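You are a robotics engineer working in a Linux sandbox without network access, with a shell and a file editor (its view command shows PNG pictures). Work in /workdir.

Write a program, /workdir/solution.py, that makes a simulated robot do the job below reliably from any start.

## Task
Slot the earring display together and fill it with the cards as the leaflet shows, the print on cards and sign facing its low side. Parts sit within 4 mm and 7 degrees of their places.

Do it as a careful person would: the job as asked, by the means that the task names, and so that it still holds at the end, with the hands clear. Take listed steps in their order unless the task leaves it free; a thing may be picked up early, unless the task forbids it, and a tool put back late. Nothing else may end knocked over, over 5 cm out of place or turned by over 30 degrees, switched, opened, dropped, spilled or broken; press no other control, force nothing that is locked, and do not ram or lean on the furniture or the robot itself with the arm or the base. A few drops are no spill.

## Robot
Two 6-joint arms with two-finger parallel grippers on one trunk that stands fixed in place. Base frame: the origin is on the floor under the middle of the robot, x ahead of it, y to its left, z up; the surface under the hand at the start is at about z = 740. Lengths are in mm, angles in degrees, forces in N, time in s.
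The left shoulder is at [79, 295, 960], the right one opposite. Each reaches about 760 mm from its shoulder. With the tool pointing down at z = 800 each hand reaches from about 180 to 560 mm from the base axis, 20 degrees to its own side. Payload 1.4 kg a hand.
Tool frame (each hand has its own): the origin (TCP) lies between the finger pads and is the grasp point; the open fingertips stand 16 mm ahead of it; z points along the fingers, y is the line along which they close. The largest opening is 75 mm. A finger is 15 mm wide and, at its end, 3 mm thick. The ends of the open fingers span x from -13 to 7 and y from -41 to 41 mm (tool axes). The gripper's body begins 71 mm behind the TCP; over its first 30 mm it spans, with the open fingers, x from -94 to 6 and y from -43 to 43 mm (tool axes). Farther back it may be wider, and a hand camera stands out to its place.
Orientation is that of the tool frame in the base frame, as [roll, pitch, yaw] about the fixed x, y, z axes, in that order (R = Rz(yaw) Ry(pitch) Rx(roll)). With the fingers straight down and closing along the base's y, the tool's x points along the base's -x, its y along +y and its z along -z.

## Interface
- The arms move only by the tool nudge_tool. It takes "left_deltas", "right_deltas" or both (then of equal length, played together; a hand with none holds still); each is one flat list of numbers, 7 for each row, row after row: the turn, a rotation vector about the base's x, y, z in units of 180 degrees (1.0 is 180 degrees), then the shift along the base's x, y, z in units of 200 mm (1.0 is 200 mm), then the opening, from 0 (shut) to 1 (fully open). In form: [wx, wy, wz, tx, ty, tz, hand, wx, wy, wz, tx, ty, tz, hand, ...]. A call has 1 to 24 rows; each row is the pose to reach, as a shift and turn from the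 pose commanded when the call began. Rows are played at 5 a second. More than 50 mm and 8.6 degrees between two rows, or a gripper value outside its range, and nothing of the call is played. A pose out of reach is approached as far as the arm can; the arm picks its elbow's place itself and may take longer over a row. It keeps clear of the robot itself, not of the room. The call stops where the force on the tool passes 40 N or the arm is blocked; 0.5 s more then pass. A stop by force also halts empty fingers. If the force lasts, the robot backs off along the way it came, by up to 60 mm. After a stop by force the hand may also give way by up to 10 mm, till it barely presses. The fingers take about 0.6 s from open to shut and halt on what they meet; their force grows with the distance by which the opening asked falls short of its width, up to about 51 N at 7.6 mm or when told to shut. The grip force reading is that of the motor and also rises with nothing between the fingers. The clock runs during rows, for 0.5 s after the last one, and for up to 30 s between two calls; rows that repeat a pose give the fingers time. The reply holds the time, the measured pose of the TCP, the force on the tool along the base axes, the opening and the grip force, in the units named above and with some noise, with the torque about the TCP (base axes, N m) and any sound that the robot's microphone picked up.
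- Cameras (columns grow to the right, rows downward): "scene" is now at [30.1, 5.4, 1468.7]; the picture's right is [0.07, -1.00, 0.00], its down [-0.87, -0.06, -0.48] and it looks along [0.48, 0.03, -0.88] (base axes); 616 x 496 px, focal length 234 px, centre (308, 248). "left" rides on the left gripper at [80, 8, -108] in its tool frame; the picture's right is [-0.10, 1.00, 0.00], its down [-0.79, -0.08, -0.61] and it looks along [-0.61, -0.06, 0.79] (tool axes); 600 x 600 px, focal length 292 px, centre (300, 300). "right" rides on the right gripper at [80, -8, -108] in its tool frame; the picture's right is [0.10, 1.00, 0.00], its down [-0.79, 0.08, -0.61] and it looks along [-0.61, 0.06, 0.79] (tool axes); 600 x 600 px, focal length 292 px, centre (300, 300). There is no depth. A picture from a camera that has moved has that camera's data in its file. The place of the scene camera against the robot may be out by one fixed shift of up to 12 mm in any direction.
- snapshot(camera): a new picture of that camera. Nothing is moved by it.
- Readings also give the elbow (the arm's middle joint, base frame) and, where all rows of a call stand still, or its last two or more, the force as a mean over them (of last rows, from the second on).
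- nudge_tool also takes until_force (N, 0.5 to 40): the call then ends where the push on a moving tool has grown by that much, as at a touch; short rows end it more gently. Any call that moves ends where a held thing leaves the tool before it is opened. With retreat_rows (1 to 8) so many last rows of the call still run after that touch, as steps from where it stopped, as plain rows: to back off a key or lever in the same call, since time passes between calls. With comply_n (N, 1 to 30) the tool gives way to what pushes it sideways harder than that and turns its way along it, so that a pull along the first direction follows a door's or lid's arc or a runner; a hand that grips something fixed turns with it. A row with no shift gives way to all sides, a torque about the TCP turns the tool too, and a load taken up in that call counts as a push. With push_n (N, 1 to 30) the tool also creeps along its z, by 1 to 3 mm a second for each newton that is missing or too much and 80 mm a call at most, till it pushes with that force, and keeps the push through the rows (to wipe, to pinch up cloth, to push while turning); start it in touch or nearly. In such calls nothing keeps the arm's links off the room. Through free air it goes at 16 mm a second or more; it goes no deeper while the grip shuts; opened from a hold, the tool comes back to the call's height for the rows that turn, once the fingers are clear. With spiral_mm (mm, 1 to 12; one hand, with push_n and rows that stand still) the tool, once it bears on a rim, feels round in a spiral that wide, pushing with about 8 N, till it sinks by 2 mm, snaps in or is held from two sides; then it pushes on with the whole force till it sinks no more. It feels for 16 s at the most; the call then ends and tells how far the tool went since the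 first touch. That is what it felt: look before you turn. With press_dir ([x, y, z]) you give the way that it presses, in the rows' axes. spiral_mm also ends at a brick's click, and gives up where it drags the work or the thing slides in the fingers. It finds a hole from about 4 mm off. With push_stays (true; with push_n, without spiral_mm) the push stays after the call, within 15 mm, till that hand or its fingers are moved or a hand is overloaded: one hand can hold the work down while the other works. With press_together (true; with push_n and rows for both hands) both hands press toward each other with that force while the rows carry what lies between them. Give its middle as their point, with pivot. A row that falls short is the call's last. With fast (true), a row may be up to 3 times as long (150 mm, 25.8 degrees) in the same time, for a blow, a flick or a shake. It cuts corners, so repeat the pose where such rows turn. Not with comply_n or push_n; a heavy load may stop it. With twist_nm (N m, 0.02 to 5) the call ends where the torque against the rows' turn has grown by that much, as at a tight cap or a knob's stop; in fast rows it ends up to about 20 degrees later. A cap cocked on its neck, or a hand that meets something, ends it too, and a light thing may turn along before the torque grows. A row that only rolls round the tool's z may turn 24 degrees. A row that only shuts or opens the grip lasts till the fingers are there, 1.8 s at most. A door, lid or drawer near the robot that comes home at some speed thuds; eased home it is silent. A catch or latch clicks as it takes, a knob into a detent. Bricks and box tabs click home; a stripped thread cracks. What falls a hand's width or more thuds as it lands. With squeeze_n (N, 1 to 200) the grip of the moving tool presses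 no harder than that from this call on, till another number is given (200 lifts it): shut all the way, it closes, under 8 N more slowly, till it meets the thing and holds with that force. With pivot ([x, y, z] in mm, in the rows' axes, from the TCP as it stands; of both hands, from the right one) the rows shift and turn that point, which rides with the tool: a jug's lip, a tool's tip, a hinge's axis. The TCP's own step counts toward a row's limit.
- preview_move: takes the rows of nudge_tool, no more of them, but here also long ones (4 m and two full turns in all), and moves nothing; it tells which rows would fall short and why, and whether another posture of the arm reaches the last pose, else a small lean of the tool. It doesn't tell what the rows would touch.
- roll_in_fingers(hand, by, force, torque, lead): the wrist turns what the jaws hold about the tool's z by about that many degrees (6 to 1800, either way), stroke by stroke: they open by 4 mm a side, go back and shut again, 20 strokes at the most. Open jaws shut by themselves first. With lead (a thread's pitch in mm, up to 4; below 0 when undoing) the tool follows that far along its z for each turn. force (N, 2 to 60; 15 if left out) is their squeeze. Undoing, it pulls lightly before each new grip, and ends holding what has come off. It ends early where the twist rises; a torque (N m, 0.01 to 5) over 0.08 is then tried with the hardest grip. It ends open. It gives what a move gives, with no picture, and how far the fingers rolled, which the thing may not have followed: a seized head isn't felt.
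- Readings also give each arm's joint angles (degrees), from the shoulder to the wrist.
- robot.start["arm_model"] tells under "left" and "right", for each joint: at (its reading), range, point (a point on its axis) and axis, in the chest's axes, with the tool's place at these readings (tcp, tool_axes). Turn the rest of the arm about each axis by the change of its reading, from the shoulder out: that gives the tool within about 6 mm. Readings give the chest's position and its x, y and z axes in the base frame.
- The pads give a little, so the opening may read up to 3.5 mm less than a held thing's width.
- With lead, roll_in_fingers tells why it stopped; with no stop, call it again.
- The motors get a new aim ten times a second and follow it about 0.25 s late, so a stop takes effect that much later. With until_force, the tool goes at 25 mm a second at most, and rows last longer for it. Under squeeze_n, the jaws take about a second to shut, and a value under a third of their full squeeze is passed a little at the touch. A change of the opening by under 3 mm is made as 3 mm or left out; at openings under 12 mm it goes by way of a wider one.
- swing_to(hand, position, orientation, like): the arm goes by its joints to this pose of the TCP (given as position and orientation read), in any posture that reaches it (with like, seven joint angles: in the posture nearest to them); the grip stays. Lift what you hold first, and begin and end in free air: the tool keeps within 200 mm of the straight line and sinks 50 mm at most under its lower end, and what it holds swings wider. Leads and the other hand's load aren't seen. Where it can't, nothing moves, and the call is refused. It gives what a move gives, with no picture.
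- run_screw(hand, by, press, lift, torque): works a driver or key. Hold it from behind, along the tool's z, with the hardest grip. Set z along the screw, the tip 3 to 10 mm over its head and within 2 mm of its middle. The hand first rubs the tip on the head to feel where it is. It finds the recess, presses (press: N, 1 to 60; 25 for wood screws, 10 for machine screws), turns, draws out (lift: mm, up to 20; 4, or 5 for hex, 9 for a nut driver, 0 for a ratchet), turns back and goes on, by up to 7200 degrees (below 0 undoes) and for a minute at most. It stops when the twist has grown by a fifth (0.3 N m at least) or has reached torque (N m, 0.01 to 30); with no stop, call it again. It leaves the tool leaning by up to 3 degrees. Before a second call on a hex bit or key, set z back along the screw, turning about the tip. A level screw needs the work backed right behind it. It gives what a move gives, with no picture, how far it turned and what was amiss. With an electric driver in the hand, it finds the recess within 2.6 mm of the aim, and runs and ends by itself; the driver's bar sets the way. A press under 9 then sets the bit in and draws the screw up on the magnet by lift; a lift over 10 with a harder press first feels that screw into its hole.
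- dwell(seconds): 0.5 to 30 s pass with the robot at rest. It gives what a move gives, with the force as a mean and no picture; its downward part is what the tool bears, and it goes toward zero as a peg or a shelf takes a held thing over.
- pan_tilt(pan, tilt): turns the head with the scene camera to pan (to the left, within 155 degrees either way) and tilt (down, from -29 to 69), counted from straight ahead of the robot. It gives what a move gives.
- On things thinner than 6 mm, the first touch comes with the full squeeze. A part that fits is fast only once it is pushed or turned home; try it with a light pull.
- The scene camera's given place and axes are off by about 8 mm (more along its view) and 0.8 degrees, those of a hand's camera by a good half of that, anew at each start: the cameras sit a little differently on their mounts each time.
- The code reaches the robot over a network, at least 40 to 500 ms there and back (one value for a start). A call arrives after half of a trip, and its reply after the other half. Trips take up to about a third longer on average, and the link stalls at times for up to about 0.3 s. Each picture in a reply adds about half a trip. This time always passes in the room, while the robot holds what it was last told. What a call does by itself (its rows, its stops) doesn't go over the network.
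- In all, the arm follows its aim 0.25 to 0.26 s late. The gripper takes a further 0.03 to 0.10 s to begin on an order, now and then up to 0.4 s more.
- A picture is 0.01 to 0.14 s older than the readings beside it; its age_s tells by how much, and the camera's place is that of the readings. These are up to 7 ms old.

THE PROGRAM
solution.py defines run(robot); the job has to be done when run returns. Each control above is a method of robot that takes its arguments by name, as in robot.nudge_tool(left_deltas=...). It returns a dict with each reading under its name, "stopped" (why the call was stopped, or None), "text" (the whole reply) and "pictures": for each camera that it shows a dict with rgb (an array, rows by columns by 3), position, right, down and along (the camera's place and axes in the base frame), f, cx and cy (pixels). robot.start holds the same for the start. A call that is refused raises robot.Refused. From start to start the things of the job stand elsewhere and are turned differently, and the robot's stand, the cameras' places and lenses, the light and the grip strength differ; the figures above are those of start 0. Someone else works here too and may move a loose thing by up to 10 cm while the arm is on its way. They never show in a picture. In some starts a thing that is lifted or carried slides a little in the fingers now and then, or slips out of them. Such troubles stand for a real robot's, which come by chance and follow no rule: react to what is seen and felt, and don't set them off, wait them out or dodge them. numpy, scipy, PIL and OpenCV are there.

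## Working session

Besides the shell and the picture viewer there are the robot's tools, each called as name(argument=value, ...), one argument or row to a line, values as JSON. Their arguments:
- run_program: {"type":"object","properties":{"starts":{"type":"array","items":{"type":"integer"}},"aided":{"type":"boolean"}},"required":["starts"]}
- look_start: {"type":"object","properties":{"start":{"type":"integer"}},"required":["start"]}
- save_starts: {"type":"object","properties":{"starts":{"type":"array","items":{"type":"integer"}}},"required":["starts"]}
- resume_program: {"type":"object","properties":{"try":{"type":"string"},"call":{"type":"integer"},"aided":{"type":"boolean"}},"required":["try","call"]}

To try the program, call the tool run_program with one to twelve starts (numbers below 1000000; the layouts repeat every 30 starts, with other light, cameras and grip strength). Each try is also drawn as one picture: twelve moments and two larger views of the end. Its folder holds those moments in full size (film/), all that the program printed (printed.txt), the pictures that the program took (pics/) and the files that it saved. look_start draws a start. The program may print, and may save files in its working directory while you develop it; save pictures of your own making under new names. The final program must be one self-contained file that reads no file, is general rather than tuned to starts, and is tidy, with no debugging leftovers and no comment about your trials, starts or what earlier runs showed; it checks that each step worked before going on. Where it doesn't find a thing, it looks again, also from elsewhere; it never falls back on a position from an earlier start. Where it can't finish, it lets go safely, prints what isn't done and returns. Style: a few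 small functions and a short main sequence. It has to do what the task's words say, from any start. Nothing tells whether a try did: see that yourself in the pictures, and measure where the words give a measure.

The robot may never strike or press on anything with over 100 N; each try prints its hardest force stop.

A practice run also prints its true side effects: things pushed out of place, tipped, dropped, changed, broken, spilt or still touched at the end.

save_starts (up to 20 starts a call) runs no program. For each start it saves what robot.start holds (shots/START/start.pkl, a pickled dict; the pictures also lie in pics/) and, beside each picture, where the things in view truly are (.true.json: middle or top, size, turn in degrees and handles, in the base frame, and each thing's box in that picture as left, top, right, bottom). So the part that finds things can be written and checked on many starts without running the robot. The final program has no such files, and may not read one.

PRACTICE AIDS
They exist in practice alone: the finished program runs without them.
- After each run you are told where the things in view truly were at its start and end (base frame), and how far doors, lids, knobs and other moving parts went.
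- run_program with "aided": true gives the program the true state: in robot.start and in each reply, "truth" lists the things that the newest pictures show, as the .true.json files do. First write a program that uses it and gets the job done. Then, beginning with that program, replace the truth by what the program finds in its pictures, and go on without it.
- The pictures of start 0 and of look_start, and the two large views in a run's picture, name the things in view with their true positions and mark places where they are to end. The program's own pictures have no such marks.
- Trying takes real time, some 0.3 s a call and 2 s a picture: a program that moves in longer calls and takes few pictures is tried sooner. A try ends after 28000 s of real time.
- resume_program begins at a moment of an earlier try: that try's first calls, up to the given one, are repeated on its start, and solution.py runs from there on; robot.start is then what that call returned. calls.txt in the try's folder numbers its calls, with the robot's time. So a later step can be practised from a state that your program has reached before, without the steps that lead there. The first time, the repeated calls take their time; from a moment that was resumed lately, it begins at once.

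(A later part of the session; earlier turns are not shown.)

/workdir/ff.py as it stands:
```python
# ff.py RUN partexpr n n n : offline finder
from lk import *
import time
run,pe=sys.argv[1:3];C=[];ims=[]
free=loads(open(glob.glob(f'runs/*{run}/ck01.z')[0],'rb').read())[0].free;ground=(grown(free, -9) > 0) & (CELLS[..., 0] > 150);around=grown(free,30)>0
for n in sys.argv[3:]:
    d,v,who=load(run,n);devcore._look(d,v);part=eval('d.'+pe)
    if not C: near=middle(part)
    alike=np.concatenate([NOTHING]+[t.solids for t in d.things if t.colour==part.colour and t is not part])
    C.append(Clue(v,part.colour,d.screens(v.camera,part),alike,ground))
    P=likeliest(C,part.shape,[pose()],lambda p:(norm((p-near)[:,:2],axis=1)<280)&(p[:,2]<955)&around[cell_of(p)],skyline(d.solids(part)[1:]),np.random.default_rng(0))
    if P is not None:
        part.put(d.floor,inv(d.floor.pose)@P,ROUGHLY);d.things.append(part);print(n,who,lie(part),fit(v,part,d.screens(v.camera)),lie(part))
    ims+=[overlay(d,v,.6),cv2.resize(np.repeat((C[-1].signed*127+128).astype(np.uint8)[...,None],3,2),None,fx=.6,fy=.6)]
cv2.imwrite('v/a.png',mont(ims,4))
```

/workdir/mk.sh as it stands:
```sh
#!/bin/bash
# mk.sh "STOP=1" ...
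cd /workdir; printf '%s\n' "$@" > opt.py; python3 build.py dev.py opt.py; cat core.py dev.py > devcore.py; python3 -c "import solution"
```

```bash
cd /workdir && cat src/p8_rescue.py
```

```text
# ---------------------------------------------------------------- parts that slip out of the fingers

def rims(spots, leans):
    """Tool poses on a board's faces at points (x, z, outward angle) of its rim, leaning out of its plane."""
    return [(2 + abs(tilt) / 20 + abs(lean) / 6, pose(x, 0, z, ry=angle + tilt) @ pose(rx=lean) @ pose(z=2 + abs(lean) / 4, rz=flip) @ pose(ry=180))
            for x, z, angle in spots for tilt in (0, -25, 25, -50, 50) for lean in leans for flip in (0, 180)]


def across(spots, depth, faces=(90, -90)):
    """Tool poses at points (x, z, angle) of a lying board that close in its plane, their tips some way behind its middle."""
    return [(4 + abs(tilt) / 8, pose(x, 0, z, ry=angle) @ pose(rx=face) @ pose(z=abs(tilt) / 10 - depth, rz=flip) @ pose(ry=tilt) @ pose(z=16, ry=180))
            for x, z, angle in spots for face in faces for tilt in (0, -12, 12, -24, 24) for flip in (0, 180)]


LEANS = (0, -18, 18, -36, 36)
# a card that lies print up is taken by its studs; print down it rests on them, and is held very lightly by its edges
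STUDS = Handle(across([(0, 28.7, 90)], -0.75, [90]), 36, 27, 5, 2.5)
EDGES = Handle(across([(0, z, 90) for z in (29, 17, 41)], 1.5, [-90]), 52, 42, 2, 1)
ENDS = Handle([(cost + 4, grip) for cost, grip in across([(x, 29, 0) for x in (0, -11, 11)], 1.5, [-90])], 68, 58, 2, 1)
HOLDS = {CARD: [Handle(rims([(0, 58, 0), (0, 0, 180)] + [(x * a, z, x * angle) for x in (-1, 1) for a, z, angle in
                                                      ((21, 9, 90), (21, 49, 90), (24, 61, 45), (24, -3, 135))], LEANS), 14, 1.5), STUDS, EDGES, ENDS],
         SIGN: [Handle(rims([(x, z, a) for x in (0, -50, 50) for z, a in ((44, 0), (0, 180))] + [(108, 22, 90), (-108, 22, -90)], LEANS), 16, 3),
                Handle(across([(x, 22, 0) for x in (0, -35, 35, -70, 70)], 1.5), 56, 44, 8, 2.5)],
         SIDE: [Handle(rims([(x, 0, 180) for x in (-30, 20)] + [(70, z, 90) for z in (30, 80, 140)] + [(-70, 18, -90), (-24, 66, -45), (20, 96, -45), (54, 140, -90)], LEANS), 20, 6),
                Handle(across([(-24, 33, 0)], 3), 75, 66, 200, 2), Handle(across([(42, 80, 90)], 3), 68, 56, 200, 2),
                Handle(across([(62, 115, 90), (62, 145, 90)], 3), 30, 16, 200, 2)],
         RAIL: [Handle([(cost + 1, turn @ grip) for turn in MARKS[RAIL].turns for cost, grip in HANDLES[RAIL].grips], 32, 18)]}


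def middle(part):
    return part.solids.mean((0, 1))


def mismatch(these, those):
    """How far the worst corner of some solids is from all corners of others."""
    return norm(these.reshape(-1, 1, 3) - those.reshape(-1, 3), axis=2).min(1).max()


def elbow_room(grip, opening, other, width):
    """The room between a hand that comes to a grip on a part and a hand that holds it by another."""
    coming, holding = (np.concatenate([jaws(wide), PALM]) for wide in (opening, width))
    return min(distance(moved(grip @ pose(z=-back), coming), moved(other, holding)) for back in (0, 30, 60))


@contextlib.contextmanager
def handled(part, handle):
    """Count a part as held in another way for a while."""
    former, part.handle = part.handle, handle
    try:
        yield
    finally:
        part.handle = former


class Rescue(Handling):
    """Finds a part that has fallen, and gets it back into a good grip."""

    def __init__(self, robot):
        super().__init__(robot)
        self.goals, self.taken, self.oriented, self.lost = {}, {}, True, []

    def orient(self, view, part):
        """Count a part the way round that its mark shows."""
        if part.shape in MARKS:
            mark, solids = MARKS[part.shape], np.concatenate([self.screens(view.camera), part.solids])
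            contrasts = [contrast(view, moved(part.pose @ turn, mark.lines), solids) for turn in mark.turns]
            scores = [0 if c is None else c / mark.least - 1 for c in contrasts]
            if max(scores) > 0.2 or not self.oriented:
                part.turn(mark.turns[np.argmax(scores)])
                self.oriented = bool(max(scores) > 0.2)

    def find_fallen(self, part):
        """Look from the head and from the hands until two views agree on how a part lies."""
        self.things = [thing for thing in self.things if thing is not part]
        near, clues, fitted, tops = middle(part), [], False, skyline(self.solids()[1:])
        guesses = [raised(part.pose, -drop) for drop in range(0, 160, 4)] + [raised(self.taken.get(part, part.pose), rise) for rise in (0, 3, 6, 10)]
        ground, around = (grown(self.free, -9) > 0) & (CELLS[..., 0] > 150), grown(self.free, 30) > 0
        alike = [thing.solids for thing in self.things if thing.colour == part.colour]
        below = raised(part.pose, tops[cell_of(near)] - part.solids[..., 2].min())

        def allowed(points):
            return (norm((points - near)[:, :2], axis=1) < 280) & around[cell_of(points)] & (points[:, 2] < TABLE_Z + 215)
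        for attempt in range(9):
            if attempt % 3 == 1 and not fitted:
                part.put(self.floor, inv(self.floor.pose) @ below, ROUGHLY)
            eye = sorted(self.arms, key=lambda arm: norm(arm.shoulder[:3, 3] - middle(part)))[attempt % 4 == 3]
            with contextlib.suppress(Trouble):
                if attempt:
                    self.watch(eye, part, elsewhere=True)
            view = self.view(eye) if attempt else self.overview(0)
            self.look(view)
            clues.append(Clue(view, part.colour, self.screens(view.camera), np.concatenate([NOTHING, *alike]), ground))
            place = likeliest(clues, part.shape, guesses + [part.pose], allowed, tops, self.random)
            if place is None or any(mismatch(moved(place, part.shape.solids), solids) < 6 for solids in alike):
                continue
            agreed = fitted and mismatch(moved(place, part.shape.solids), part.solids) < 8 + part.shape.size.max() / 15
            if agreed:
                part.doubt(ROUGHLY / 4)
            else:
                part.put(self.floor, inv(self.floor.pose) @ place, ROUGHLY)
                self.oriented = part.shape not in MARKS
            guesses.append(place)
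            fitted = attempt > 0 and (fit(view, part, np.concatenate([self.screens(view.camera), part.solids])) or 0) > 0.42
            if fitted:
                self.orient(view, part)
                if agreed:
                    return self.things.append(part)
        part.put(self.floor, inv(self.floor.pose) @ below, ROUGHLY)
        raise Trouble(f"the {part.name} has fallen out of sight")

    def confirm(self, arm, thing):
        if thing.parent is not self.floor:
            return super().confirm(arm, thing)
        self.look(self.view(arm))
        return True

    def lift(self, arm, part):
        self.taken[part] = part.pose
        super().lift(arm, part)

    def drags(self, part):
        """Strokes that would drag a fallen part past the other things to more room and nearer to a hand, the best first."""
        others, solids, tops, shifts = self.solids(part), part.solids + (0, 0, 2), upside(part), []
        least = min(gap(solids, others), 3) - 1
        for turn, far in self.random.uniform((0, 20), (2 * np.pi, 130), (300, 2)):
            shift = far * np.array([np.cos(turn), np.sin(turn), 0])
            end = solids + shift
            if self.free[cell_of(end)].all() and end[..., 0].min() > self.edge + 25:
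                if all(gap(solids + shift * share, others) > least for share in np.linspace(0, 1, 12)):
                    stretch = min(norm((middle(part) + shift - arm.shoulder[:3, 3])[:2]) for arm in self.arms)
                    shifts.append((gap(end - (0, 0, 20), others) / 2 - abs(stretch - 340) / 4, shift))
        for _, shift in sorted(shifts, key=lambda s: -s[0])[:40]:
            top = max(self.random.choice(tops, 3), key=lambda top: (top - middle(part)) @ shift / 3 - norm(np.cross(top - middle(part), shift)))
            yield np.linspace(top, top + shift, 8)

    def stir(self, part):
        """Drag a fallen part elsewhere by a fingertip."""
        arm, tools, ways = self.fingertip(part, self.drags(part))
        arm.grip(0)
        self.travel(arm, ways[0][-1], ways[0])
        arm.follow(ways[0][::-1], pace=12)
        arm.follow([arm.joints(raised(tool, -7)) for tool in tools[:1] + tools], pace=6)
        part.put(self.floor, inv(self.floor.pose) @ tools[-1] @ inv(tools[0]) @ part.pose, ROUGHLY)
        arm.follow(ways[1], pace=12)

    def take_up(self, part):
        """Lift a fallen part by the best hold that it offers; if that fails, move it."""
        options = []
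        for part.handle in [HANDLES[part.shape]] * self.oriented + HOLDS[part.shape]:
            direct = part.handle is HANDLES[part.shape] and self.plan(part, self.goals.get(part, []))
            if plan := direct or self.hold(part, middle(part)):
                options.append((plan.merit + 8 * bool(direct) - 3 * sum(handle is part.handle for handle, _ in self.misses), plan, part.handle))
        if not options or len(self.misses) > 2:
            self.misses = []
            self.stir(part)
            raise Trouble(f"the {part.name} has fallen where it cannot be gripped")
        _, plan, part.handle = max(options, key=lambda option: option[0])
        if not self.close_on(part, plan):
            raise Trouble(f"the {part.name} could not be picked up")
        self.lift(plan.arm, part)

    def postures(self, arm, low, high):
        """Random joint angles that hold a part with its middle in a box, each with the part's place."""
        part = arm.held
        for spot, turn in zip(self.random.uniform(low, high, (6000, 3)), Rotation.random(6000, self.random)):
            place = pose(*spot, *turn.as_rotvec(degrees=True)) @ pose(*-part.shape.solids.mean((0, 1)))
            q = arm.joints(place @ inv(part.seat))
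            if arm.leeway(q) > 10:
                yield q, place

    def meetings(self, arm):
        """The postures in the free air between the arms, over the table."""
        clear, hand, nearest = self.clearance(arm, alone=True), arm.hand, max(self.edge + 60, 280)
        return [(q, place) for q, place in self.postures(arm, (nearest, -120, 900), (nearest + 150, 120, 1080)) if clear(q, hand) > FREE + 10]

    def lay_down(self, arm):
        """Lay what a hand holds on a free spot of the table, as flat as it can."""
        part, clear, places = arm.held, self.clearance(arm, alone=True), []
        for _, place in self.postures(arm, (200, -450, 790), (560, 450, 810)):
            place = raised(place, self.table.pose[2, 3] + 3 - moved(place, part.shape.solids)[..., 2].min())
            solids, q = moved(place, part.shape.solids), arm.joints(place @ inv(part.seat))
            if self.free[cell_of(solids)].all() and arm.leeway(q) > 3 and clear(q, jaws(part.handle.opening)) > 2:
                places.append((min(gap(solids, self.solids()), 30) - solids[..., 2].mean(), place))
        if not places:
            raise Trouble(f"there is no room to lay the {part.name} down")
        goal = max(places, key=lambda p: p[0])[1]
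        arm.follow(self.carry(arm, part, goal), pace=16)
        arm.pull(raised(goal, -2) @ inv(part.seat), pace=4)
        self.release(arm, part, self.floor)

    def show(self, arm, part):
        """Hold a part up to the other hand's camera, till it is clear how it sits in the fingers."""
        eye = self.other(arm)
        for _ in range(5):
            normal = np.array([0, -1, 0]) if self.oriented else MARKS[part.shape].normal
            wanted = unit(np.array([-0.2, np.sign(eye.shoulder[1, 3]), 0.5]))

            def handiness(meeting):
                facing = meeting[1][:3, :3] @ normal @ wanted
                return (abs(facing) if self.oriented else facing) - norm(meeting[0] - arm.true_q) / 300
            self.travel(arm, max(self.meetings(arm), key=handiness)[0])
            part.doubt(ROUGHLY)
            self.look(self.view(arm))
            self.watch(eye, part, elsewhere=True, front=None if self.oriented else part.pose[:3, :3] @ normal)
            view = self.view(eye)
            if (self.look(view)[part] or 0) > 0.4:
                self.orient(view, part)
                if self.oriented:
                    return
        raise Trouble(f"the {part.name} cannot be made out")

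    def finals(self, arm, part):
        """The grips with which an arm can bring a part to its goal, the best first."""
        with handled(part, HANDLES[part.shape]):
            plans = [self.plan(part, self.goals[part], takings=[Plan(arm, grip, cost, 12)]) for cost, grip in part.handle.grips]
        return [plan.grip for plan in sorted(filter(None, plans), key=lambda plan: -plan.merit)]

    def next_holds(self, giver, part):
        """Holds for the other hand: first those that take a part to its goal, then those that leave the giver such a one."""
        good, finals = HANDLES[part.shape], self.finals(giver, part)
        rim = HOLDS[part.shape][0]

        def free(grip):
            return elbow_room(grip, good.opening, inv(part.seat), giver.opening + 10)
        yield from ((good, grip) for grip in self.finals(self.other(giver), part) if free(grip) > 5)
        holds = [(room - cost, handle, grip) for handle in (good, rim) for cost, grip in handle.grips
                 if abs(grip[2, 1]) + abs(grip[0, 1]) < 0.01 and (room := min(free(grip), 12)) > 5]
        merits = [merit + max((min(elbow_room(final, good.opening, grip, good.opening), 12) * 3 for final in finals[::1 + len(finals) // 6]), default=0)
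                  + self.random.random() for merit, _, grip in holds]
        yield from (holds[k][1:] for k in np.argsort(merits)[::-1])

    def transfer(self, giver, part):
        """The hold for the other hand on a held part, and the joint angles at which to offer it."""
        taker, hand = self.other(giver), np.concatenate([jaws(HANDLES[part.shape].opening), PALM])
        meetings, clear = self.meetings(giver), self.clearance(taker, alone=True)
        for handle, grip in self.next_holds(giver, part):
            best = 0, None
            for q, place in meetings:
                ends = [taker.joints(place @ grip @ pose(z=-back)) for back in (0, 70)]
                merit = min(*map(taker.leeway, ends), giver.leeway(q), 25) - norm(q - giver.true_q) / 40
                if merit > best[0] and min(clear(end, hand) for end in ends) > FREE:
                    bodies = taker.body(ends[0], NOTHING), giver.body(q, NOTHING)
                    apart = min(gap(bodies[0][-2:], bodies[1], 60), gap(bodies[0], bodies[1][-2:], 60))
                    best = max(best, (merit - (60 - apart) / 3 if apart > 25 else 0, q), key=lambda b: b[0])
            if best[1] is not None:
                return handle, grip, best[1]
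        raise Trouble(f"the {part.name} cannot be handed over")

    def hand_over(self, part):
        """Pass a part to the other hand."""
        giver, taker, former = part.parent, self.other(part.parent), part.handle
        self.show(giver, part)
        handle, grip, offer = self.transfer(giver, part)
        self.travel(giver, offer)
        taker.grip(handle.opening)
        self.travel(taker, taker.joints(part.pose @ grip @ pose(z=-70)), stay=True)
        for back in (45, 24):
            part.doubt(ROUGHLY / 4)
            for eye in (giver, taker):
                self.look(self.view(eye))
            taker.follow([taker.joints(part.pose @ grip @ pose(z=-back))], pace=12)
        self.look(self.view(taker))
        with handled(part, handle):
            taken = self.pinch(taker, part, part.pose, grip, -20 * (part.pose @ grip)[:3, 2])
        leaving, part.handle = (giver, handle) if taken else (taker, former)
        leaving.held = None
        leaving.grip(max(former.opening, handle.opening))
        leaving.follow([leaving.joints(leaving.pose @ pose(z=-back)) for back in range(10, 71, 15)], pace=12)
        self.travel(leaving, leaving.rest, stay=True)
        part.doubt(3 * PINCHED)

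    def regrip(self, part):
        """Get a held part into a grip with which it can go to its goal."""
        for _ in range(5):
            if part.handle is HANDLES[part.shape] and self.plan(part, self.goals[part]):
                return
            self.hand_over(part)
        raise Trouble(f"there is no good grip on the {part.name}")

    def take(self, part, goals):
        self.goals[part] = goals()
        if part.parent in self.arms:
            self.regrip(part)
        return super().take(part, goals)

    def retrieve(self, part):
        """Get a fallen part back into a hand; a rail that lies as it did at first is left there."""
        if part.parent is self.floor:
            self.find_fallen(part)
            if part.shape is RAIL and self.oriented and part.pose[2, 2] > 0.99 and middle(part)[2] < TABLE_Z + 13:
                part.handle = HANDLES[RAIL]
                return part.put(self.table, self.lying(part.pose), ROUGH)
            self.take_up(part)
        if part in self.goals:
            self.regrip(part)

    def astray(self):
        """The parts that have fallen or are in a hand, but for those given up."""
        parts = self.sides + self.rails + self.cards + [self.sign]
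        return [part for part in parts if part.parent in (self.floor, *self.arms) and part not in self.lost]

    def get_clear(self, arm):
        """Find out what a hand still holds, let go of what is not loose, and rise to free air."""
        part, arm.claim, arm.held = arm.held, NOTHING, None
        arm.rebase()
        if part is self.base or part in self.seats:
            self.release(arm, part, self.seats[part].parent if part in self.seats else self.table)
        elif part and arm.opening < arm.empty:
            self.drop(part)
            arm.grip(part.handle.opening)
        else:
            arm.held = part
        if self.clearance(arm, alone=True)(arm.true_q, arm.hand) < FREE:
            with contextlib.suppress(Stopped):
                arm.follow([arm.joints(raised(arm.pose, rise)) for rise in (5, 15, 30)], pace=12)

    def recover(self):
        """After a mishap: get the hands clear, find all that may have moved, and retrieve what has fallen."""
        for arm in self.arms:
            self.get_clear(arm)
        view = self.overview(0)
        shares = self.look(view)
        for thing in [self.base, self.stand, self.holder] + self.rails:
            if thing.parent is self.table and (shares.get(thing) or 0) < 0.4 and not self.locate(view, thing):
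                self.search(thing)
        for part in self.astray():
            self.retrieve(part)
```

```bash
cd /workdir && cat src/p9_job.py
```

```text
# ---------------------------------------------------------------- the display

SIDE_Z = 7.5
NOTCHES = ((36, 85), (-8, 55), (-52, 25))
CARD_Z = 8.0
POST_NOTCH = (62, 162)
HARD = 4.0
# on the base: the two sides, the sign, and the cards in the corners
PLACES = ([pose(x, 0, SIDE_Z, rz=90) for x in (-100, 100)] + [pose(0, POST_NOTCH[0], SIDE_Z + POST_NOTCH[1])]
          + [pose(x, y, SIDE_Z + z + CARD_Z) for x in (-62, 62) for y, z in NOTCHES[::2]])
# shut fingers laid over the far top edge of a rail, leaning along its y, the way that they draw it
HOOKS = grips([(x, 16 - over, abs(x) / 15 + 12 / over) for x in (0, -25, 25) for over in (14, 9, 4)], (0, -20, 20),
              [pose(0, -9, 18, rx=-lean) @ pose(y=-4) for lean in (20, 33, 46, 55)])


def footprint(place, shape, border):
    """Points all over the ground that a thing covers, with a border."""
    x, y = shape.size[:2] / 2 + border
    return moved(place, np.mgrid[-x:x:21j, -y:y:9j, :1].reshape(3, -1).T)


def slide(stops):
    """Close poses on the table through these poses."""
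    path = []
    for a, b in zip(stops, stops[1:]):
        shift, turn = (b - a)[:3, 3], heading(inv(a) @ b)
        count = int((norm(shift) + 2 * abs(turn)) / 12) + 1
        path += [pose(*shift * k / count) @ a @ pose(rz=turn * k / count) for k in range(1, count + 1)]
    return path


class Display(Rescue):
    """The steps of the leaflet."""

    def __init__(self, robot):
        super().__init__(robot)
        self.drawn, self.site = np.zeros(2), None

    def holder_shift(self, site, obstacles):
        """The shift of the card holder, if any, after which all cards are easy to bring to a site."""
        def worst(shift):
            return min(max((reach(arm, shift @ level(card.pose) @ grip) - 3 * cost for arm, cost, grip in holds), default=0) for card in cards)
        cards = [card for card in self.cards if card.parent is self.holder]
        holds = [(arm, cost, grip) for arm in self.arms for cost, grip in HANDLES[CARD].grips
                 if min(max(reach(arm, site @ place @ grip) for place in row) for row in (PLACES[3::2], PLACES[4::2])) > 3]
        shifts = [pose(far * np.cos(turn * RAD), far * np.sin(turn * RAD)) for far in (22, 33, 55, 75) for turn in range(90, 241, 15)]
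        shifts = [shift for shift in shifts if gap(moved(shift, self.holder.solids), obstacles) > 8
                  and self.free[cell_of(footprint(shift @ self.holder.pose, CARD_HOLDER, 15))].all()]
        return max([np.eye(4)] + shifts, key=lambda s: min(worst(s), 7) - np.sqrt(norm(s[:3, 3])) / 2 + s[1, 3] / 50)

    def sites(self):
        """Places for the base on the free table, each with how well the hardest part can be set in there."""
        shift = self.holder_shift(pose(350, -20, TABLE_Z, rz=-90), self.stand.solids)
        holders = np.concatenate([self.stand.solids, self.holder.solids, moved(shift, self.holder.solids)])
        frame, hand = np.concatenate([moved(place, SIDE.solids) for place in PLACES[:2]]), np.concatenate([jaws(14), PALM])
        takings = [self.takings(part) for part in self.sides + [self.sign]]
        arm = min(self.arms, key=lambda a: norm((a.shoulder - self.holder.pose)[:2, 3]))
        plans = [plan for plan in self.takings(self.cards[4], shift) if plan.arm is arm]
        takings += [[plan for plan in plans if gap(moved(place @ plan.grip, hand), frame) > 5] for place in PLACES[3:]]

        def handiness(site):
            merits = []
            for place, plans in zip(PLACES, takings):
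                merits.append(-99)
                for plan in plans:
                    if plan.spare / 2 - plan.cost > merits[-1]:
                        merits[-1] = max(merits[-1], aimed(plan, site @ place).merit)
            post = min(norm(moved(site, np.array([-100, 62, 0])) - (shift @ card.pose)[:3, 3]) for card in self.cards)
            return 1.2 * min(merits[:5] + [(post - 85) / 8]) + np.clip(min(merits[5:]), 0, 3)
        sites, tried = [], self.random.uniform((260, -170, -120), (460, 90, -60), (4000, 3))
        for count in (200, 320):
            for x, y, yaw in tried:
                site = pose(x, y, self.table.pose[2, 3], rz=yaw)
                if len(sites) < count and self.free[cell_of(footprint(site, BASE, 2))].all():
                    room = gap(moved(site, BASE.solids), holders)
                    if room > 10:
                        sites.append((handiness(site) + room / 30, site))
            sites.sort(key=lambda s: -s[0])
            tried = [unpose(site)[[0, 1, 5]] + self.random.normal(0, (8, 8, 3)) for _, site in sites[:10] * 40]
        return sites

    def path_to(self, site):
        """A way for the base to slide to a site past the holders, or None."""
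        here, holders = level(self.base.pose), np.concatenate([self.stand.solids, self.holder.solids])
        need = min(13, gap(self.base.solids, holders), gap(moved(site, BASE.solids), holders)) - 1
        for size in np.linspace(0, 1, 60):
            end = site if abs(heading(inv(here) @ site)) < 90 + 20 * size * self.random.normal() else site @ pose(rz=180)
            direct = slide([here, end])
            middle = pose(*self.random.normal(0, 70 * size, 2)) @ direct[len(direct) // 2] @ pose(rz=self.random.normal(0, 40 * size))
            path = slide([here, middle, end])
            if all(gap(moved(place, BASE.solids), holders) > need and self.free[cell_of(footprint(place, BASE, -5))].all() for place in path):
                return path
        return None

    def in_the_way(self, path):
        swept = np.concatenate([moved(place, BASE.solids) for place in path])
        near = [rail for rail in self.rails if gap(rail.solids, swept) < min(18, gap(rail.solids, self.base.solids) - 1)]
        return [rail for rail in self.rails if rail.parent in self.arms] or near, swept

    def choose_path(self):
        """The way of the base to a site where the hands reach all seats."""
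        best = -50, None
        for merit, site in self.sites()[::3]:
            for part, place in zip(self.sides + [self.sign], PLACES):
                plan = self.plan(part, [site @ place]) if merit > best[0] else None
                merit = min(merit, plan.merit - 6) if plan else -99
            path = self.path_to(site) if merit > best[0] else None
            if path:
                best = max(best, (merit - len(path) / 30 - 0.2 * len(self.in_the_way(path)[0]), path), key=lambda b: b[0])
        if best[1] is None:
            raise Trouble("there is no place within reach to build the display")
        return best[1]

    def ease(self, rail, place):
        """How easy a rail would be to take from a place."""
        best = -9
        for plan in sorted(self.takings(rail, place @ inv(level(rail.pose))), key=lambda plan: plan.cost - plan.spare / 2):
            merit = plan.spare / 2 - plan.cost
            if merit + 8 > best and (room := self.bare_way(plan.arm, rail, place, place @ plan.grip)[1]) > 0:
                best = max(best, merit + min(room, 8))
        return best

    def raking(self, rail):
        """The best way of drawing a rail over the table to where it is easier to take, or None."""
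        others, now, options = self.solids(rail), self.ease(rail, level(rail.pose)), []
        for here in (level(rail.pose), level(rail.pose) @ pose(rz=180)) if now < 7 else ():
            path = list(itertools.takewhile(lambda place: gap(moved(place @ pose(y=12), RAIL.solids), others) > 6, slide([here, here @ pose(y=100)])))
            gains = [self.ease(rail, place) - now - k / 4 for k, place in enumerate(path)]
            for arm in (arm for arm in self.arms if not arm.held and max(gains, default=0) > 3):
                clear = self.clearance(arm, [rail], alone=True)
                for cost, hook in HOOKS:
                    spare = reach(arm, here @ hook)
                    steps = list(itertools.takewhile(lambda place: min(spare, reach(arm, place @ hook)) > 1
                                                     and clear(arm.joints(place @ hook), jaws(0)) > 2, path))
                    if max(gains[:len(steps)], default=0) > 3:
                        last = np.argmax(gains[:len(steps)])
                        options.append(Plan(arm, hook, cost, spare, [here] + path[:last + 1], gains[last] + spare / 4 - cost))
        for plan in sorted(options, key=lambda plan: -plan.merit):
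            if all(self.hook_way(plan.arm, rail, place @ plan.grip)[1] > 2 for place in (plan.goal[0], plan.goal[-1])):
                return plan
        return None

    def hook_way(self, arm, rail, tool):
        return self.way_out(arm, self.clearance(arm, [rail], alone=True), tool, jaws(0), 6)

    def rake(self, rail, plan):
        arm, before = plan.arm, level(rail.pose)
        way = self.hook_way(arm, rail, plan.goal[0] @ plan.grip)[0]
        arm.grip(0)
        self.travel(arm, way[-1], way)
        if self.confirm(arm, rail):
            path = [level(rail.pose) @ inv(before) @ place for place in plan.goal]
            way = self.hook_way(arm, rail, path[0] @ plan.grip)[0] or way
            arm.follow(way[::-1], pace=12)
            arm.follow([arm.joints(raised(place, -2) @ plan.grip) for place in path], pace=7)
            rail.put(self.table, self.lying(path[-1]), ROUGH)
            arm.follow(self.hook_way(arm, rail, path[-1] @ plan.grip)[0] or [arm.joints(raised(arm.pose, 30))], pace=16)
            self.confirm(arm, rail)

    def bring_near(self, rail):
        """Rake a rail nearer to the hands if it is awkward to take where it lies."""
        for _ in range(3):
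            if rail.parent is not self.table or not (plan := self.raking(rail)):
                return
            self.rake(rail, plan)

    def lay_bys(self, rail, swept):
        """Places where a rail is easy to take and out of the way of the base, the best first."""
        others, places = self.solids(rail), []
        tried = self.random.uniform((230, -560, -180), (600, 560, 180), (8000, 3))
        for _ in range(2):
            for x, y, yaw in tried:
                place = pose(x, y, self.table.pose[2, 3], rz=yaw)
                solids = moved(place, RAIL.solids)
                if self.free[cell_of(footprint(place, RAIL, 13))].all() and (room := min(gap(solids, others, 36) + 9, gap(solids, swept, 45))) > 0:
                    spare = max(reach(arm, place @ grip) for arm in self.arms for _, grip in HANDLES[RAIL].grips[:2])
                    places.append((room / 10 + min(room - 35, 0) / 2 + spare - norm((place - rail.pose)[:3, 3]) / 150, room, place))
            places.sort(key=lambda p: -p[0])
            tried = [unpose(place)[[0, 1, 5]] + self.random.normal(0, (10, 10, 4)) for _, _, place in places[:60] * 30]
        return [place for _, room, place in places if room > 22]

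    def put_aside(self, rail, swept):
        """Lay a rail out of the way of the base."""
        self.bring_near(rail)
        places = self.lay_bys(rail, swept)
        for first in range(0, len(places), 4):
            if self.plan(rail, places[first:first + 4]):
                arm, goal = self.take(rail, lambda: places[first:first + 4])
                way = self.carry(arm, rail, goal)
                self.look(self.view(arm))
                arm.follow(way, pace=16)
                arm.hover(raised(goal, 5), inv(rail.seat), (4, 4, 2.5, 1.5, 0.8, 3))
                arm.pull(raised(arm.pose, goal[2, 3] - rail.pose[2, 3] - 2))
                self.release(arm, rail, self.table)
                return self.confirm(arm, rail)
        raise Trouble("there is no room to put a rail aside")

    def hauling(self, path):
        """The hold on an end wall of the base that takes it farthest along a path."""
        best = -99, None
        for plan in self.takings(self.base):
            arm, clear, steps = plan.arm, self.clearance(plan.arm, [self.base], alone=True), 0
            for place in path:
                q = arm.joints(place @ plan.grip)
                if arm.leeway(q) < 4 or clear(q, jaws(22)) < 7:
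                    break
                steps += 1
            merit = steps + plan.spare / 4 - plan.cost
            if steps and merit > best[0] and self.bare_way(arm, self.base, None, self.base.pose @ plan.grip)[1] > 2:
                best = merit, plan._replace(goal=path[:steps])
        if best[1] is None:
            raise Trouble("the base is out of reach")
        return best[1]

    def haul(self, plan):
        """Slide the base by an end wall."""
        base, arm = self.base, plan.arm
        self.travel(arm, arm.true_q, [arm.joints(place @ plan.grip) for place in plan.goal])
        if not self.close_on(base, plan):
            return False
        for place in plan.goal + plan.goal[-1:] * 4:
            if place is not plan.goal[-1] or norm(unpose(inv(place) @ base.pose)[[0, 1, 5]]) > 3:
                arm.pull(place @ inv(base.seat))
        self.release(arm, base, self.table)
        return self.confirm(arm, base)

    def set_base(self):
        """Slide the base to where both hands can work on it, its front towards the robot."""
        for rail in self.rails:
            self.bring_near(rail)
        path = self.site is not None and self.path_to(self.site) or self.choose_path()
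        for _ in range(10):
            self.site = path[-1]
            off = unpose(inv(path[-1]) @ self.base.pose)
            if norm(off[:2]) < 10 and abs(off[5]) < 3:
                if self.base.pose[0, 1] < 0:
                    self.base.turn(pose(rz=180))
                return
            rails, swept = self.in_the_way(path)
            if rails:
                self.put_aside(rails[0], swept)
            else:
                self.haul(self.hauling(path))
                path = self.path_to(path[-1]) or self.choose_path()
        raise Trouble("the base does not slide to its place")

    def set_sides(self):
        self.mend()
        for side, place in zip(self.sides, PLACES):
            if side not in self.seats:
                self.fit_in(side, Seat(SIDE, [self.base], place))

    def set_rails(self):
        """The top rail comes first, as it holds the sides at the right distance for the others."""
        self.mend()
        for number, (y, z) in enumerate(NOTCHES):
            if self.rails[number] not in self.seats:
                seat = Seat(RAIL, self.sides, pose(y, 0, z))
                self.rails[number:] = sorted(self.rails[number:], key=lambda rail: (rail.parent not in self.arms, -self.merit(rail, seat)))
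                rail = self.rails[number]
                self.bring_near(rail)
                if rail.parent is self.table and self.merit(rail, seat) == -99:
                    self.put_aside(rail, NOTHING)
                self.fit_in(rail, seat)
        for _ in range(3):
            if abs(self.lean()) > 0.9 and len(self.group(self.holder)) > len(self.cards):
                self.reseat(self.rails[0])
                self.mend()

    def waiting(self, colour):
        """The cards of a colour that are still to be set in."""
        return [card for card in self.cards if card.colour == colour and card not in self.seats and card not in self.lost]

    def slots(self, colour):
        """The free seats for cards of a colour."""
        seats = [Seat(CARD, [self.rails[CARD_COLOURS.index(colour)]], pose(x, 0, CARD_Z)) for x in (-62, 0, 62)]
        return [seat for seat in seats if all(norm(seat.offset(part)[:3]) > 15 for part in self.seats if part.shape is CARD)]

    def draw_holder(self, shift):
        """Slide the card holder by one of its cards."""
        holder, before = self.holder, self.holder.pose
        cards = sorted(self.group(holder)[1:], key=lambda card: norm(card.local[:2, 3] - (0, -20)))
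        card, plan = next(((c, plan) for c in cards if (plan := self.plan(c, [shift @ level(c.pose)]))), (None, None))
        if plan is None or not self.close_on(card, plan):
            raise Trouble("the card holder could not be taken hold of")
        slot, place = pose(*(inv(before) @ card.pose)[:2, 3], 6), shift @ holder.pose
        try:
            for step in slide([holder.pose, place]) + [place] * 3:
                if step is not place or norm((card.pose - place @ slot)[:2, 3]) > 4:
                    plan.arm.pull(step @ slot @ inv(card.seat))
        finally:
            holder.put(self.table, self.lying(card.pose @ inv(slot)), ROUGH)
            self.drawn += (holder.pose - before)[:2, 3]
            self.release(plan.arm, card, holder)
            card.put(holder, slot, SLOTTED[CARD])
        self.confirm(plan.arm, holder)

    def next_card(self, colour):
        """Share out the free slots among the cards, and give the farthest card with its slot.

        Where a card cannot be brought to a free slot, one that is in already moves on to make room for it.
        """
        seats = self.slots(colour)
        cards = [card for card in self.waiting(colour) if card.parent in self.arms] or self.waiting(colour)
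        merits = np.array([[self.merit(card, seat) for seat in seats] for card in cards])
        pairs = sorted(zip(*linear_sum_assignment(np.exp(-merits / 4))), key=lambda pair: merits[pair])
        card, seat, worst = cards[pairs[0][0]], seats[pairs[0][1]], merits[pairs[0]]
        for other in self.seats:
            if (worst < HARD and other.colour == colour and card.parent not in self.arms and self.merit(other, seat) > HARD
                    and any(aimed(plan, other.pose).merit + 5 > max(worst, 0) for plan in self.takings(card))):
                return other, seat
        k, j = max(np.argwhere(merits > HARD) if worst < HARD < merits.max() else pairs,
                   key=lambda pair: cards[pair[0]].local[1, 3] + merits[tuple(pair)] / 10)
        return cards[k], seats[j]

    def set_cards(self, colour):
        """Draw the holder near if need be, and slide it back before its last card is taken."""
        self.mend()
        while self.waiting(colour):
            left = len(self.group(self.holder)) - 1
            if left > 1 and not any(arm.held for arm in self.arms):
                shift = self.holder_shift(self.base.pose, self.solids(*self.group(self.holder)))
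                if shift[:2, 3].any():
                    self.draw_holder(shift)
            elif left == 1 and norm(self.drawn) > 38 and not any(arm.held for arm in self.arms):
                self.draw_holder(pose(*unit(self.drawn) * 22 - self.drawn))
            self.fit_in(*self.next_card(colour))

    def set_sign(self):
        self.mend()
        if self.sign not in self.seats:
            self.fit_in(self.sign, Seat(SIGN, self.sides, pose(POST_NOTCH[0], 0, POST_NOTCH[1])))

    def check(self):
        """Look the whole display over from both hands, and take them away."""
        for arm in self.arms:
            for rail in self.rails[::2]:
                self.behold(arm, rail, self.seats[rail], elsewhere=True)
            self.mend()
            self.park()

    def build(self):
        """The steps after the base, in their order; each does what is left of it."""
        self.set_sides()
        self.set_rails()
        for colour in CARD_COLOURS:
            self.set_cards(colour)
        if self.lost:
            self.lost = []
            raise Trouble("a card is missing")
        self.set_sign()
        self.check()

    def persist(self, step):
        """Do a step; after a mishap, put things in order and go on with it.

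        A fallen card that cannot be got at is left till the holder is empty, when there is more room.
        """
        mishaps, progress = 0, len(self.seats)
        while True:
            try:
                if mishaps:
                    self.recover()
                return step()
            except Trouble:
                mishaps, progress = 1 if len(self.seats) > progress else mishaps + 1, max(progress, len(self.seats))
                cards = [part for part in self.astray() if part.shape is CARD and part.parent is self.floor]
                if mishaps > 6 and cards and len(self.group(self.holder)) > 1:
                    self.lost, mishaps = self.lost + cards, 1
                if mishaps > 11:
                    raise

    def give_up(self):
        """Lay down what the hands hold, and take them away."""
        for arm in self.arms:
            with contextlib.suppress(Trouble, self.robot.Refused):
                self.get_clear(arm)
                if arm.held:
                    self.lay_down(arm)
            with contextlib.suppress(Trouble, self.robot.Refused):
                self.travel(arm, arm.rest)

    def undone(self):
        parts = self.sides + self.rails + self.cards + [self.sign]
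        return [part.name for part in parts if part not in self.seats or not self.seats[part].holds(part)]


def run(robot):
    display = Display(robot)
    try:
        for step in (display.survey, display.set_base, display.build):
            display.persist(step)
    except (Trouble, robot.Refused) as trouble:
        print(f"Stopped, as {trouble}.")
        display.give_up()
    if display.undone():
        print("Not in place:", ", ".join(display.undone()))
```

```bash
cd /workdir && cat dw.py lk.py && cat dev.py && ./mk.sh STOP=99 && time python3 ff.py 039_start63 'astray()[0]' 1097 1101 1104 && time python3 ff.py 039_start80 'astray()[0]' 190 194 198
```

```text
# dw.py file : why no hold on the fallen part
from devcore import *
import devcore,sys
devcore.SAVE=False
def ld(f):
    r=loads(open(f,'rb').read(), type('Fake',(),{'n':0,'t':0})()); return r[0]
if __name__=='__main__':
  for f in sys.argv[1:]:
    d=ld('runs/'+f)
    if d.free is None:
        D=ld('runs/'+f.split('/')[0]+'/ck02.z'); d.free,d.heights=D.free,D.heights
    for p in d.astray():
        print(f,p.name,lie(p),d.oriented,p in d.things)
        for h in [HANDLES[p.shape]]+HOLDS[p.shape]:
            p.handle=h; T=d.takings(p); R=[]
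            for t in T:
                tool=p.pose@t.grip; q=t.arm.joints(tool); c=d.clearance(t.arm,[p],p.solids,alone=True)(q,jaws(h.opening))
                R.append((round(c,1),round(d.bare_way(t.arm,p,p.pose,tool)[1],1) if c>-4 else None,t.arm.name[0],int(q[2]),t.grip[:3,3].round().tolist()))
            print(' ',h.opening,len(T),'of',2*len(h.grips),sorted(R,key=lambda r:-r[0])[:3])
# lk.py RUN n n n [-c crop thing] : replay looks and overlay
from devcore import *
import devcore,glob
from mont import mont
devcore.SAVE=False
def load(run,n):
    run=glob.glob(f'runs/{int(run):03d}_*')[0] if run.isdigit() else glob.glob('runs/*'+run)[0]
    d,who,p=loads(open(f'{run}/look{int(n):04d}.z','rb').read());p['rgb']=cv2.imdecode(p['rgb'],1)
    return d,View(p,d.head if who=='scene' else getattr(d,who).camera),who
def overlay(d,view,sc=1.5,crop=None,dots=True):
    im=np.ascontiguousarray(np.clip(view.rgb,0,255).astype(np.uint8)[:,:,::-1]);o0=np.zeros(2)
    if crop is not None:
        c=view.project(moved(inv(view.camera.pose),crop[0]));h=crop[1];o0=np.clip(c-h,0,np.array(im.shape[1::-1])-2*h).astype(int);im=im[o0[1]:o0[1]+2*h,o0[0]:o0[0]+2*h]
    im=cv2.resize(im,None,fx=sc,fy=sc,interpolation=cv2.INTER_CUBIC)
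    for t in d.things*dots:
        o=Outline(view,t.shape,t.belief.between(view.camera,t)[0],moved(inv(t.pose),d.screens(view.camera)))
        for u in (o.pixels+.5-o0)*sc:
            if 0<=u[1]<im.shape[0] and 0<=u[0]<im.shape[1]: im[int(u[1]),int(u[0])]=(255,0,255) if t.colour in('white','green') else (255,255,0)
    return im
if __name__=='__main__':
    A=[a for a in sys.argv[2:] if a[0]!='-'];F={a[1]:a[2:] for a in sys.argv[2:] if a[0]=='-'};ims=[]
    for n in A:
        d,v,who=load(sys.argv[1],n)
        if 'b' not in F: r=devcore._look(d,v);print(n,who,' '.join(f'{short(t)}{q*100:.0f}' for t,q in r.items() if q is not None))
        crop=None;sc=float(F.get('s',1))
        if 'c' in F:
            t=next((a.held for a in d.arms if a.held),d.base) if 't' not in F else eval('d.'+F['t']);crop=(moved(t.pose,np.array(eval(F.get('p','0,0,10')))),int(F['c']));sc=300*sc/crop[1]
        ims.append(overlay(d,v,sc,crop,'n' not in F))
    cv2.imwrite('v/a.png',mont(ims,int(F.get('w',2))))


# ================= DEV ONLY
import pickle, zlib, io, time, traceback, os, sys
np.set_printoptions(precision=2, suppress=True, linewidth=200)
SH = dict(BASE=BASE, SIDE=SIDE, RAIL=RAIL, CARD=CARD, SIGN=SIGN, CARD_HOLDER=CARD_HOLDER, SIDE_HOLDER=SIDE_HOLDER)
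LOGF = None; FUSE = []; SLIP = {}; RS = np.random.default_rng()
ALLH = list(HANDLES.values()) + sum(HOLDS.values(), [])
def log(*a):
    global LOGF
    if LOGF is None: LOGF = open('log.txt', 'w')
    print(*a, file=LOGF, flush=True)
class Rob:
    def __init__(s, r): s.r = r; s.start = r.start; s.Refused = r.Refused; s.n = 0; s.t = 0; s.last = None; s.pic = None
    def slip(s, kw):
        arm, far = FUSE; key = arm.name + '_deltas'
        if not arm.held: FUSE.clear()
        if key not in kw or not FUSE: return s.r.nudge_tool(**kw)
        R = np.reshape(kw[key], (-1, 7)); c = np.cumsum(norm(np.diff(np.r_[[np.zeros(3)], R[:, 3:6]], axis=0), axis=1)) * 200
        if c[-1] < far or len(R) < 3: FUSE[1] -= c[-1]; return s.r.nudge_tool(**kw)
        k = min(int(np.argmax(c >= far)), 20); R = R[np.minimum(np.r_[:k + 2, k + 1], len(R) - 1)]; R[k:, 6] = max(arm.opening + 5, 12) / 75; FUSE.clear()
        s.r.nudge_tool(**{key: R.ravel().tolist()}); r = dict(s.r.nudge_tool(**{key: ([0.] * 6 + [R[-1, 6]]) * 4})); s.n += 1
        r['stopped'] = f'INJECTED ({arm.name} hand): left the tool'; r['text'] = fmt(r[arm.name + '_position']); return r
    def __getattr__(s, k):
        def f(**kw):
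            r = s.slip(kw) if k == 'nudge_tool' and FUSE else getattr(s.r, k)(**kw); s.n += 1; s.t = r.get('t', s.t); s.last = r
            if k == 'snapshot': s.pic = r['pictures'][kw['camera']]
            if r.get('stopped'): log('   STOPPED', s.n, r['stopped'], r['text'][:300])
            elif k == 'nudge_tool':
                odd = [l for l in r['text'].split('\n') if l.strip() and not l.startswith(('left_', 'right_', 't:', 'chest', 'head pan', 'left joints', 'right joints'))]
                key = ''.join(c for c in str(odd) if not c.isdigit())
                if key != getattr(Rob, 'key', '[]'): log('   TEXT', s.n, odd)
                Rob.key = key
            return r
        return f
def dumps(o):
    b = io.BytesIO(); p = pickle.Pickler(b)
    def pid(x):
        if isinstance(x, Rob) or type(x).__name__ == 'Fake': return 'robot'
        if isinstance(x, type) and x.__name__ in globals() and x is globals()[x.__name__] and x.__module__ == Bench.__module__: return 'G' + x.__name__
        if isinstance(x, Handle): return next((f'H{k}' for k, v in enumerate(ALLH) if v is x), None)
        if isinstance(x, Shape): return next((k for k, v in SH.items() if v is x), None)
    p.persistent_id = pid; p.dump(o); return zlib.compress(b.getvalue(), 1)
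def loads(b, robot=None):
    u = pickle.Unpickler(io.BytesIO(zlib.decompress(b)))
    u.persistent_load = lambda k: robot if k == 'robot' else SH[k] if k in SH else ALLH[int(k[1:])] if k[0] == 'H' else globals()[k[1:]]
    return u.load()
Arm.force = property(lambda s: np.array((getattr(s.robot, 'last', None) or {}).get(s.name + '_force', [0, 0, 0])))
def fmt(v): return '[' + ' '.join(f'{x:.1f}' for x in v) + ']'
def trace(cls, name, say):
    f = getattr(cls, name)
    def g(s, *a, **k):
        t0 = time.process_time(); r = f(s, *a, **k)
        m = say(s, r, *a, **k)
        if m: log(f' {s.robot.n} t{s.robot.t:.0f} {name} {m}' + (f' cpu{time.process_time()-t0:.0f}' if time.process_time() - t0 > 3 else ''))
        return r
    setattr(cls, name, g)
_view = Bench.view
def view(s, arm=None):
    v = _view(s, arm); v.n, v.pic = s.robot.n, s.robot.pic; return v
Bench.view = view
_look = Bench.look
SAVE = True
def look(s, view):
    if SAVE:
        fr, h = s.free, s.heights; s.free = s.heights = None
        who = next((a.name for a in s.arms if a.camera is view.camera), 'scene')
        open(f'look{view.n:04d}.z', 'wb').write(dumps((s, who, {k: (cv2.imencode('.jpg', v, [1, 97])[1] if k == 'rgb' else v) for k, v in view.pic.items()})))
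        s.free, s.heights = fr, h
    return _look(s, view)
Bench.look = look
def short(t): return {'holder of the sides': 'stand', 'card holder': 'holder'}.get(t.name, t.name.split()[0][:4]) + ('*' if isinstance(t.parent, Arm) else '')
trace(Bench, 'look', lambda s, r, v: next((a.name for a in s.arms if a.camera is v.camera), 'scene') + ' ' + ' '.join(f'{short(t)}{q*100:.0f}' for t, q in r.items() if q is not None and (t.shape is not CARD or t.parent is not s.holder)))
trace(Survey, 'locate', lambda s, r, v, t: f'{t.name} {r} {fmt(unpose(t.pose)[[0,1,5]])}')
def tilt(g): return f'{fmt(g[:3,3])} tilt{np.degrees(np.arctan2(g[0,2],-g[2,2])):.0f} flip{int(g[1,1]<0)}'
trace(Handling, 'plan', lambda s, r, p, *g, **k: sys._getframe(2).f_code.co_name in ('take', 'reseat', 'draw_holder', 'take_up') and f'{p.name} ' + (f'{r.arm.name} {tilt(r.grip)} lean{np.degrees(np.arcsin(r.grip[2,1])):.0f}' if r else 'None'))
trace(Handling, 'hold', lambda s, r, p, near: f'{p.name} o{p.handle.opening} ' + (f'{r.arm.name} {tilt(r.grip)} lean{np.degrees(np.arcsin(r.grip[2,1])):.0f} m{r.merit:.1f}' if r else 'None'))
trace(Handling, 'fingertip', lambda s, r, p, st: f'{p.name} {r[0].name} {fmt(moved(r[1][0], np.array([0,0,16.])))} -> {fmt(moved(r[1][-1], np.array([0,0,16.])))} z{r[1][0][2,2]:.2f}')
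trace(Handling, 'close_on', lambda s, r, p, pl: f'{p.name} {r} w{pl.arm.opening:.1f}' + (f' off{fmt(unpose(pl.grip@p.seat))}' if r else ''))
_off = Seat.offset
def soff(s, part):
    r = _off(s, part); a = part.parent; who = sys._getframe(1).f_code.co_name
    if who == 'never': log(f'   {who} {part.name} off{fmt(r)}' + (f' F{fmt(a.force)}' if isinstance(a, Arm) else ''))
    return r
Seat.offset = soff
def endstr(seat, part): o = seat.ends(part)[1]; return f'{fmt(o[0])} {fmt(o[1])} r{_off(seat, part)[3]:.1f}'
_ph = Handling.press_home
def ph(s, arm, part, seat, point):
    s.curseat = seat; log('   DOWN', part.name, endstr(seat, part)); _ph(s, arm, part, seat, point); s.curseat = None
Handling.press_home = ph
_bear = Handling.bear
def bear(s, arm, part, pushes, **k):
    who = sys._getframe(1).f_code.co_name; _bear(s, arm, part, pushes, **k); seat = s.seats[part] if who in ('square', 'tamp') else s.curseat
    R = seat.pose[:3, :3]
    log('  ', 'squared' if who == 'square' else 'pressed' if k else 'eased', ' '.join(fmt(f @ R) for p, f in pushes), '->', endstr(seat, part), f'lean{s.lean():.1f}' if part.shape is RAIL else '')
Handling.bear = bear
trace(Display, 'raking', lambda s, r, rail: f'ease{s.ease(rail, level(rail.pose)):.1f} ' + f'{fmt(unpose(rail.pose)[[0,1,5]])} ' + (f'{r.arm.name} {tilt(r.grip)} lean{np.degrees(np.arcsin(r.grip[2,1])):.0f} n{len(r.goal)} merit{r.merit:.1f} cost{r.cost:.1f}' if r else 'None'))
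trace(Handling, 'centre', lambda s, r, arm, seat: endstr(seat, s.sign))
trace(Display, 'rake', lambda s, r, rail, p: f'-> {fmt(unpose(rail.pose)[[0,1,5]])} wanted {fmt(unpose(p.goal[-1])[[0,1,5]])}')
_al = Arm.alight
def al(s, tool, up):
    _al(s, tool, up)
    s.errs = getattr(s, 'errs', 0) + 1
Arm.alight = al
def hov(s, r, goal, grip, *tol, **k):
    n, s.errs = s.errs, 0
    return f'{s.name} n{n} {fmt(unpose(inv(goal)@s.pose@inv(grip)))}'
trace(Arm, 'hover', hov)
trace(Arm, 'pull', lambda s, r, tool, **k: sys._getframe(2).f_code.co_name in ('haul', 'draw_holder') and f'{s.name} {fmt(unpose(inv(tool)@s.pose))} F{fmt(s.force)}')
trace(Bench, 'go', lambda s, r, arm, way: way and f'{arm.name} n{len(way)} q{way[-1].round().astype(int).tolist()}' + (f' err{fmt(arm.true_q-way[-1])} bias{fmt(arm.bias)}' if abs(arm.true_q-way[-1]).max() > 1.2 or abs(arm.bias).max() > 1 else ''))
trace(Display, 'choose_path', lambda s, r: f'{fmt(unpose(r[-1])[[0,1,5]])} n{len(r)} rails{len(s.in_the_way(r)[0])}')
trace(Display, 'hauling', lambda s, r, p: f'{r.arm.name} {fmt(r.grip[:3,3])} {len(r.goal)}/{len(p)}')
def state(d): return (f'LEAN{d.lean():.1f} ' if len(d.seats) > 1 else '') + ' '.join(f'{short(p)} h{s.height(p):.1f} x{s.offset(p)[0]:.1f} r{s.offset(p)[3]:.1f};' for p, s in d.seats.items() if p.shape is not CARD or p is list(d.seats)[-1] or not s.holds(p))
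_mend = Handling.mend
def mend(s):
    if sys._getframe(1).f_code.co_name in ('fit_in', 'check'): log('  STATE', state(s))
    _mend(s)
Handling.mend = mend
_rs = Handling.reseat
def reseat(s, p):
    log('  RESEAT', p.name, fmt(s.seats[p].offset(p))); _rs(s, p); log('  STATE', state(s))
Handling.reseat = reseat
_rec = Rescue.recover
def recover(s):
    log('  RECOVER', s.robot.n, getattr(s, 'why', None)); open(f'ckr{s.robot.n}.z', 'wb').write(dumps((s, 0, s.robot.n))); _rec(s)
Rescue.recover = recover
def lie(p): return f'mid{fmt(middle(p))} x{fmt(p.pose[:3,0]*10)} y{fmt(p.pose[:3,1]*10)} z{fmt(p.pose[:3,2]*10)}'
trace(Rescue, 'find_fallen', lambda s, r, p: f'{p.name} {lie(p)} oriented{s.oriented}')
trace(Rescue, 'orient', lambda s, r, v, p: f'{lie(p)} oriented{s.oriented}')
trace(Rescue, 'transfer', lambda s, r, g, p: f'{g.name} good{r[0] is HANDLES[p.shape]} {tilt(r[1])} q{r[2].round().tolist()}')
trace(Rescue, 'hand_over', lambda s, r, p: f'{p.name} now {p.parent.name}')
trace(Handling, 'pinch', lambda s, r, arm, p, *a: (p.handle is not HANDLES[p.shape] or not r or all(a.held for a in s.arms)) and f'{p.name} {arm.name} {r} w{arm.opening:.1f}/{p.handle.width} F{fmt(arm.force)}')

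_ti = Trouble.__init__
def ti(s, m): _ti(s, m); log('  TROUBLE', m[:150])
Trouble.__init__ = ti
_lift = Handling.lift
def lift(s, arm, part):
    if sys._getframe(1).f_code.co_name == 'take' and RS.random() < SLIP.get(part.shape, 0): FUSE[:] = arm, RS.uniform(15, 80) if RS.random() < .35 else RS.uniform(80, 380); log('  FUSE', part.name, int(FUSE[1]))
    _lift(s, arm, part)
Handling.lift = lift
_ins = Handling.insert
def ins(s, *a): FUSE.clear(); _ins(s, *a)
Handling.insert = ins
RESUME = None; STOP = 99; EXTRA = None
T0 = time.time(); DONE = [0]
class Halt(Exception): pass
def stepper(name, number):
    f = getattr(Display, name)
    def g(s, *a):
        k = number + (CARD_COLOURS.index(a[0]) if a else 0)
        if k >= STOP: raise Halt
        if k >= DONE[0]: log('STEP', k, name, 'call', s.robot.n, 't', s.robot.t, 'real', int(time.time() - T0), 'cpu', int(time.process_time()))
        f(s, *a)
        if k >= DONE[0]: DONE[0] = k + 1; open(f'ck{k + 1:02d}.z', 'wb').write(dumps((s, k + 1, s.robot.n)))
    setattr(Display, name, g)
for _k, _n in ((0, 'survey'), (1, 'set_base'), (2, 'set_sides'), (3, 'set_rails'), (4, 'set_cards'), (8, 'set_sign'), (9, 'check')): stepper(_n, _k)
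def run(robot):
    rob = Rob(robot); d = Display(rob)
    try:
        for step in (d.survey, d.set_base, d.build): d.persist(step)
        print('done t', int(rob.t), 'real', int(time.time() - T0), d.undone())
    except Halt:
        if EXTRA: EXTRA(d)
    except Exception as e:
        log(traceback.format_exc()); print('FAILED in', DONE[0], repr(e)[:200])
        open('ckfail.z', 'wb').write(dumps((d, DONE[0], rob.n)))
        if isinstance(e, (Trouble, robot.Refused)): log('GIVE UP'); d.give_up()
1101 right mid[179.8 -315.1 847.8] x[-2.7 2.1 -9.4] y[8.1 5.8 -1.0] z[5.2 -7.9 -3.3] 0.0 mid[179.8 -315.1 847.8] x[-2.7 2.1 -9.4] y[8.1 5.8 -1.0] z[5.2 -7.9 -3.3]
1104 right mid[165.8 -311.2 828.3] x[0.2 -7.7 6.3] y[9.0 2.9 3.3] z[-4.4 5.6 7.0] 0.31255197182828975 mid[170.9 -311.3 828.8] x[0.2 -7.8 6.2] y[9.2 2.6 3.0] z[-4.0 5.6 7.3]
190 scene mid[445.3 -363.1 792.1] x[9.9 -1.0 0.3] y[1.1 9.9 -0.9] z[-0.2 1.0 10.0] 0.5196621167987354 mid[444.9 -365.3 791.3] x[9.9 -1.5 -0.0] y[1.5 9.9 -0.0] z[0.0 0.0 10.0]
194 right mid[444.3 -359.8 795.2] x[10.0 -0.9 0.4] y[0.9 10.0 -0.4] z[-0.3 0.5 10.0] 0.5522016885533111 mid[444.8 -362.6 791.4] x[10.0 -1.0 0.1] y[1.0 9.9 0.7] z[-0.1 -0.7 10.0]
198 right mid[446.8 -363.5 791.9] x[9.9 -1.3 0.2] y[1.3 9.9 -0.6] z[-0.1 0.6 10.0] 0.6313751859682257 mid[445.4 -364.5 790.7] x[10.0 -1.0 -0.0] y[1.0 9.9 0.8] z[-0.1 -0.8 10.0]
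real	0m4.446s
user	0m4.762s
sys	0m0.215s

real	0m5.514s
user	0m6.487s
sys	0m0.405s
```

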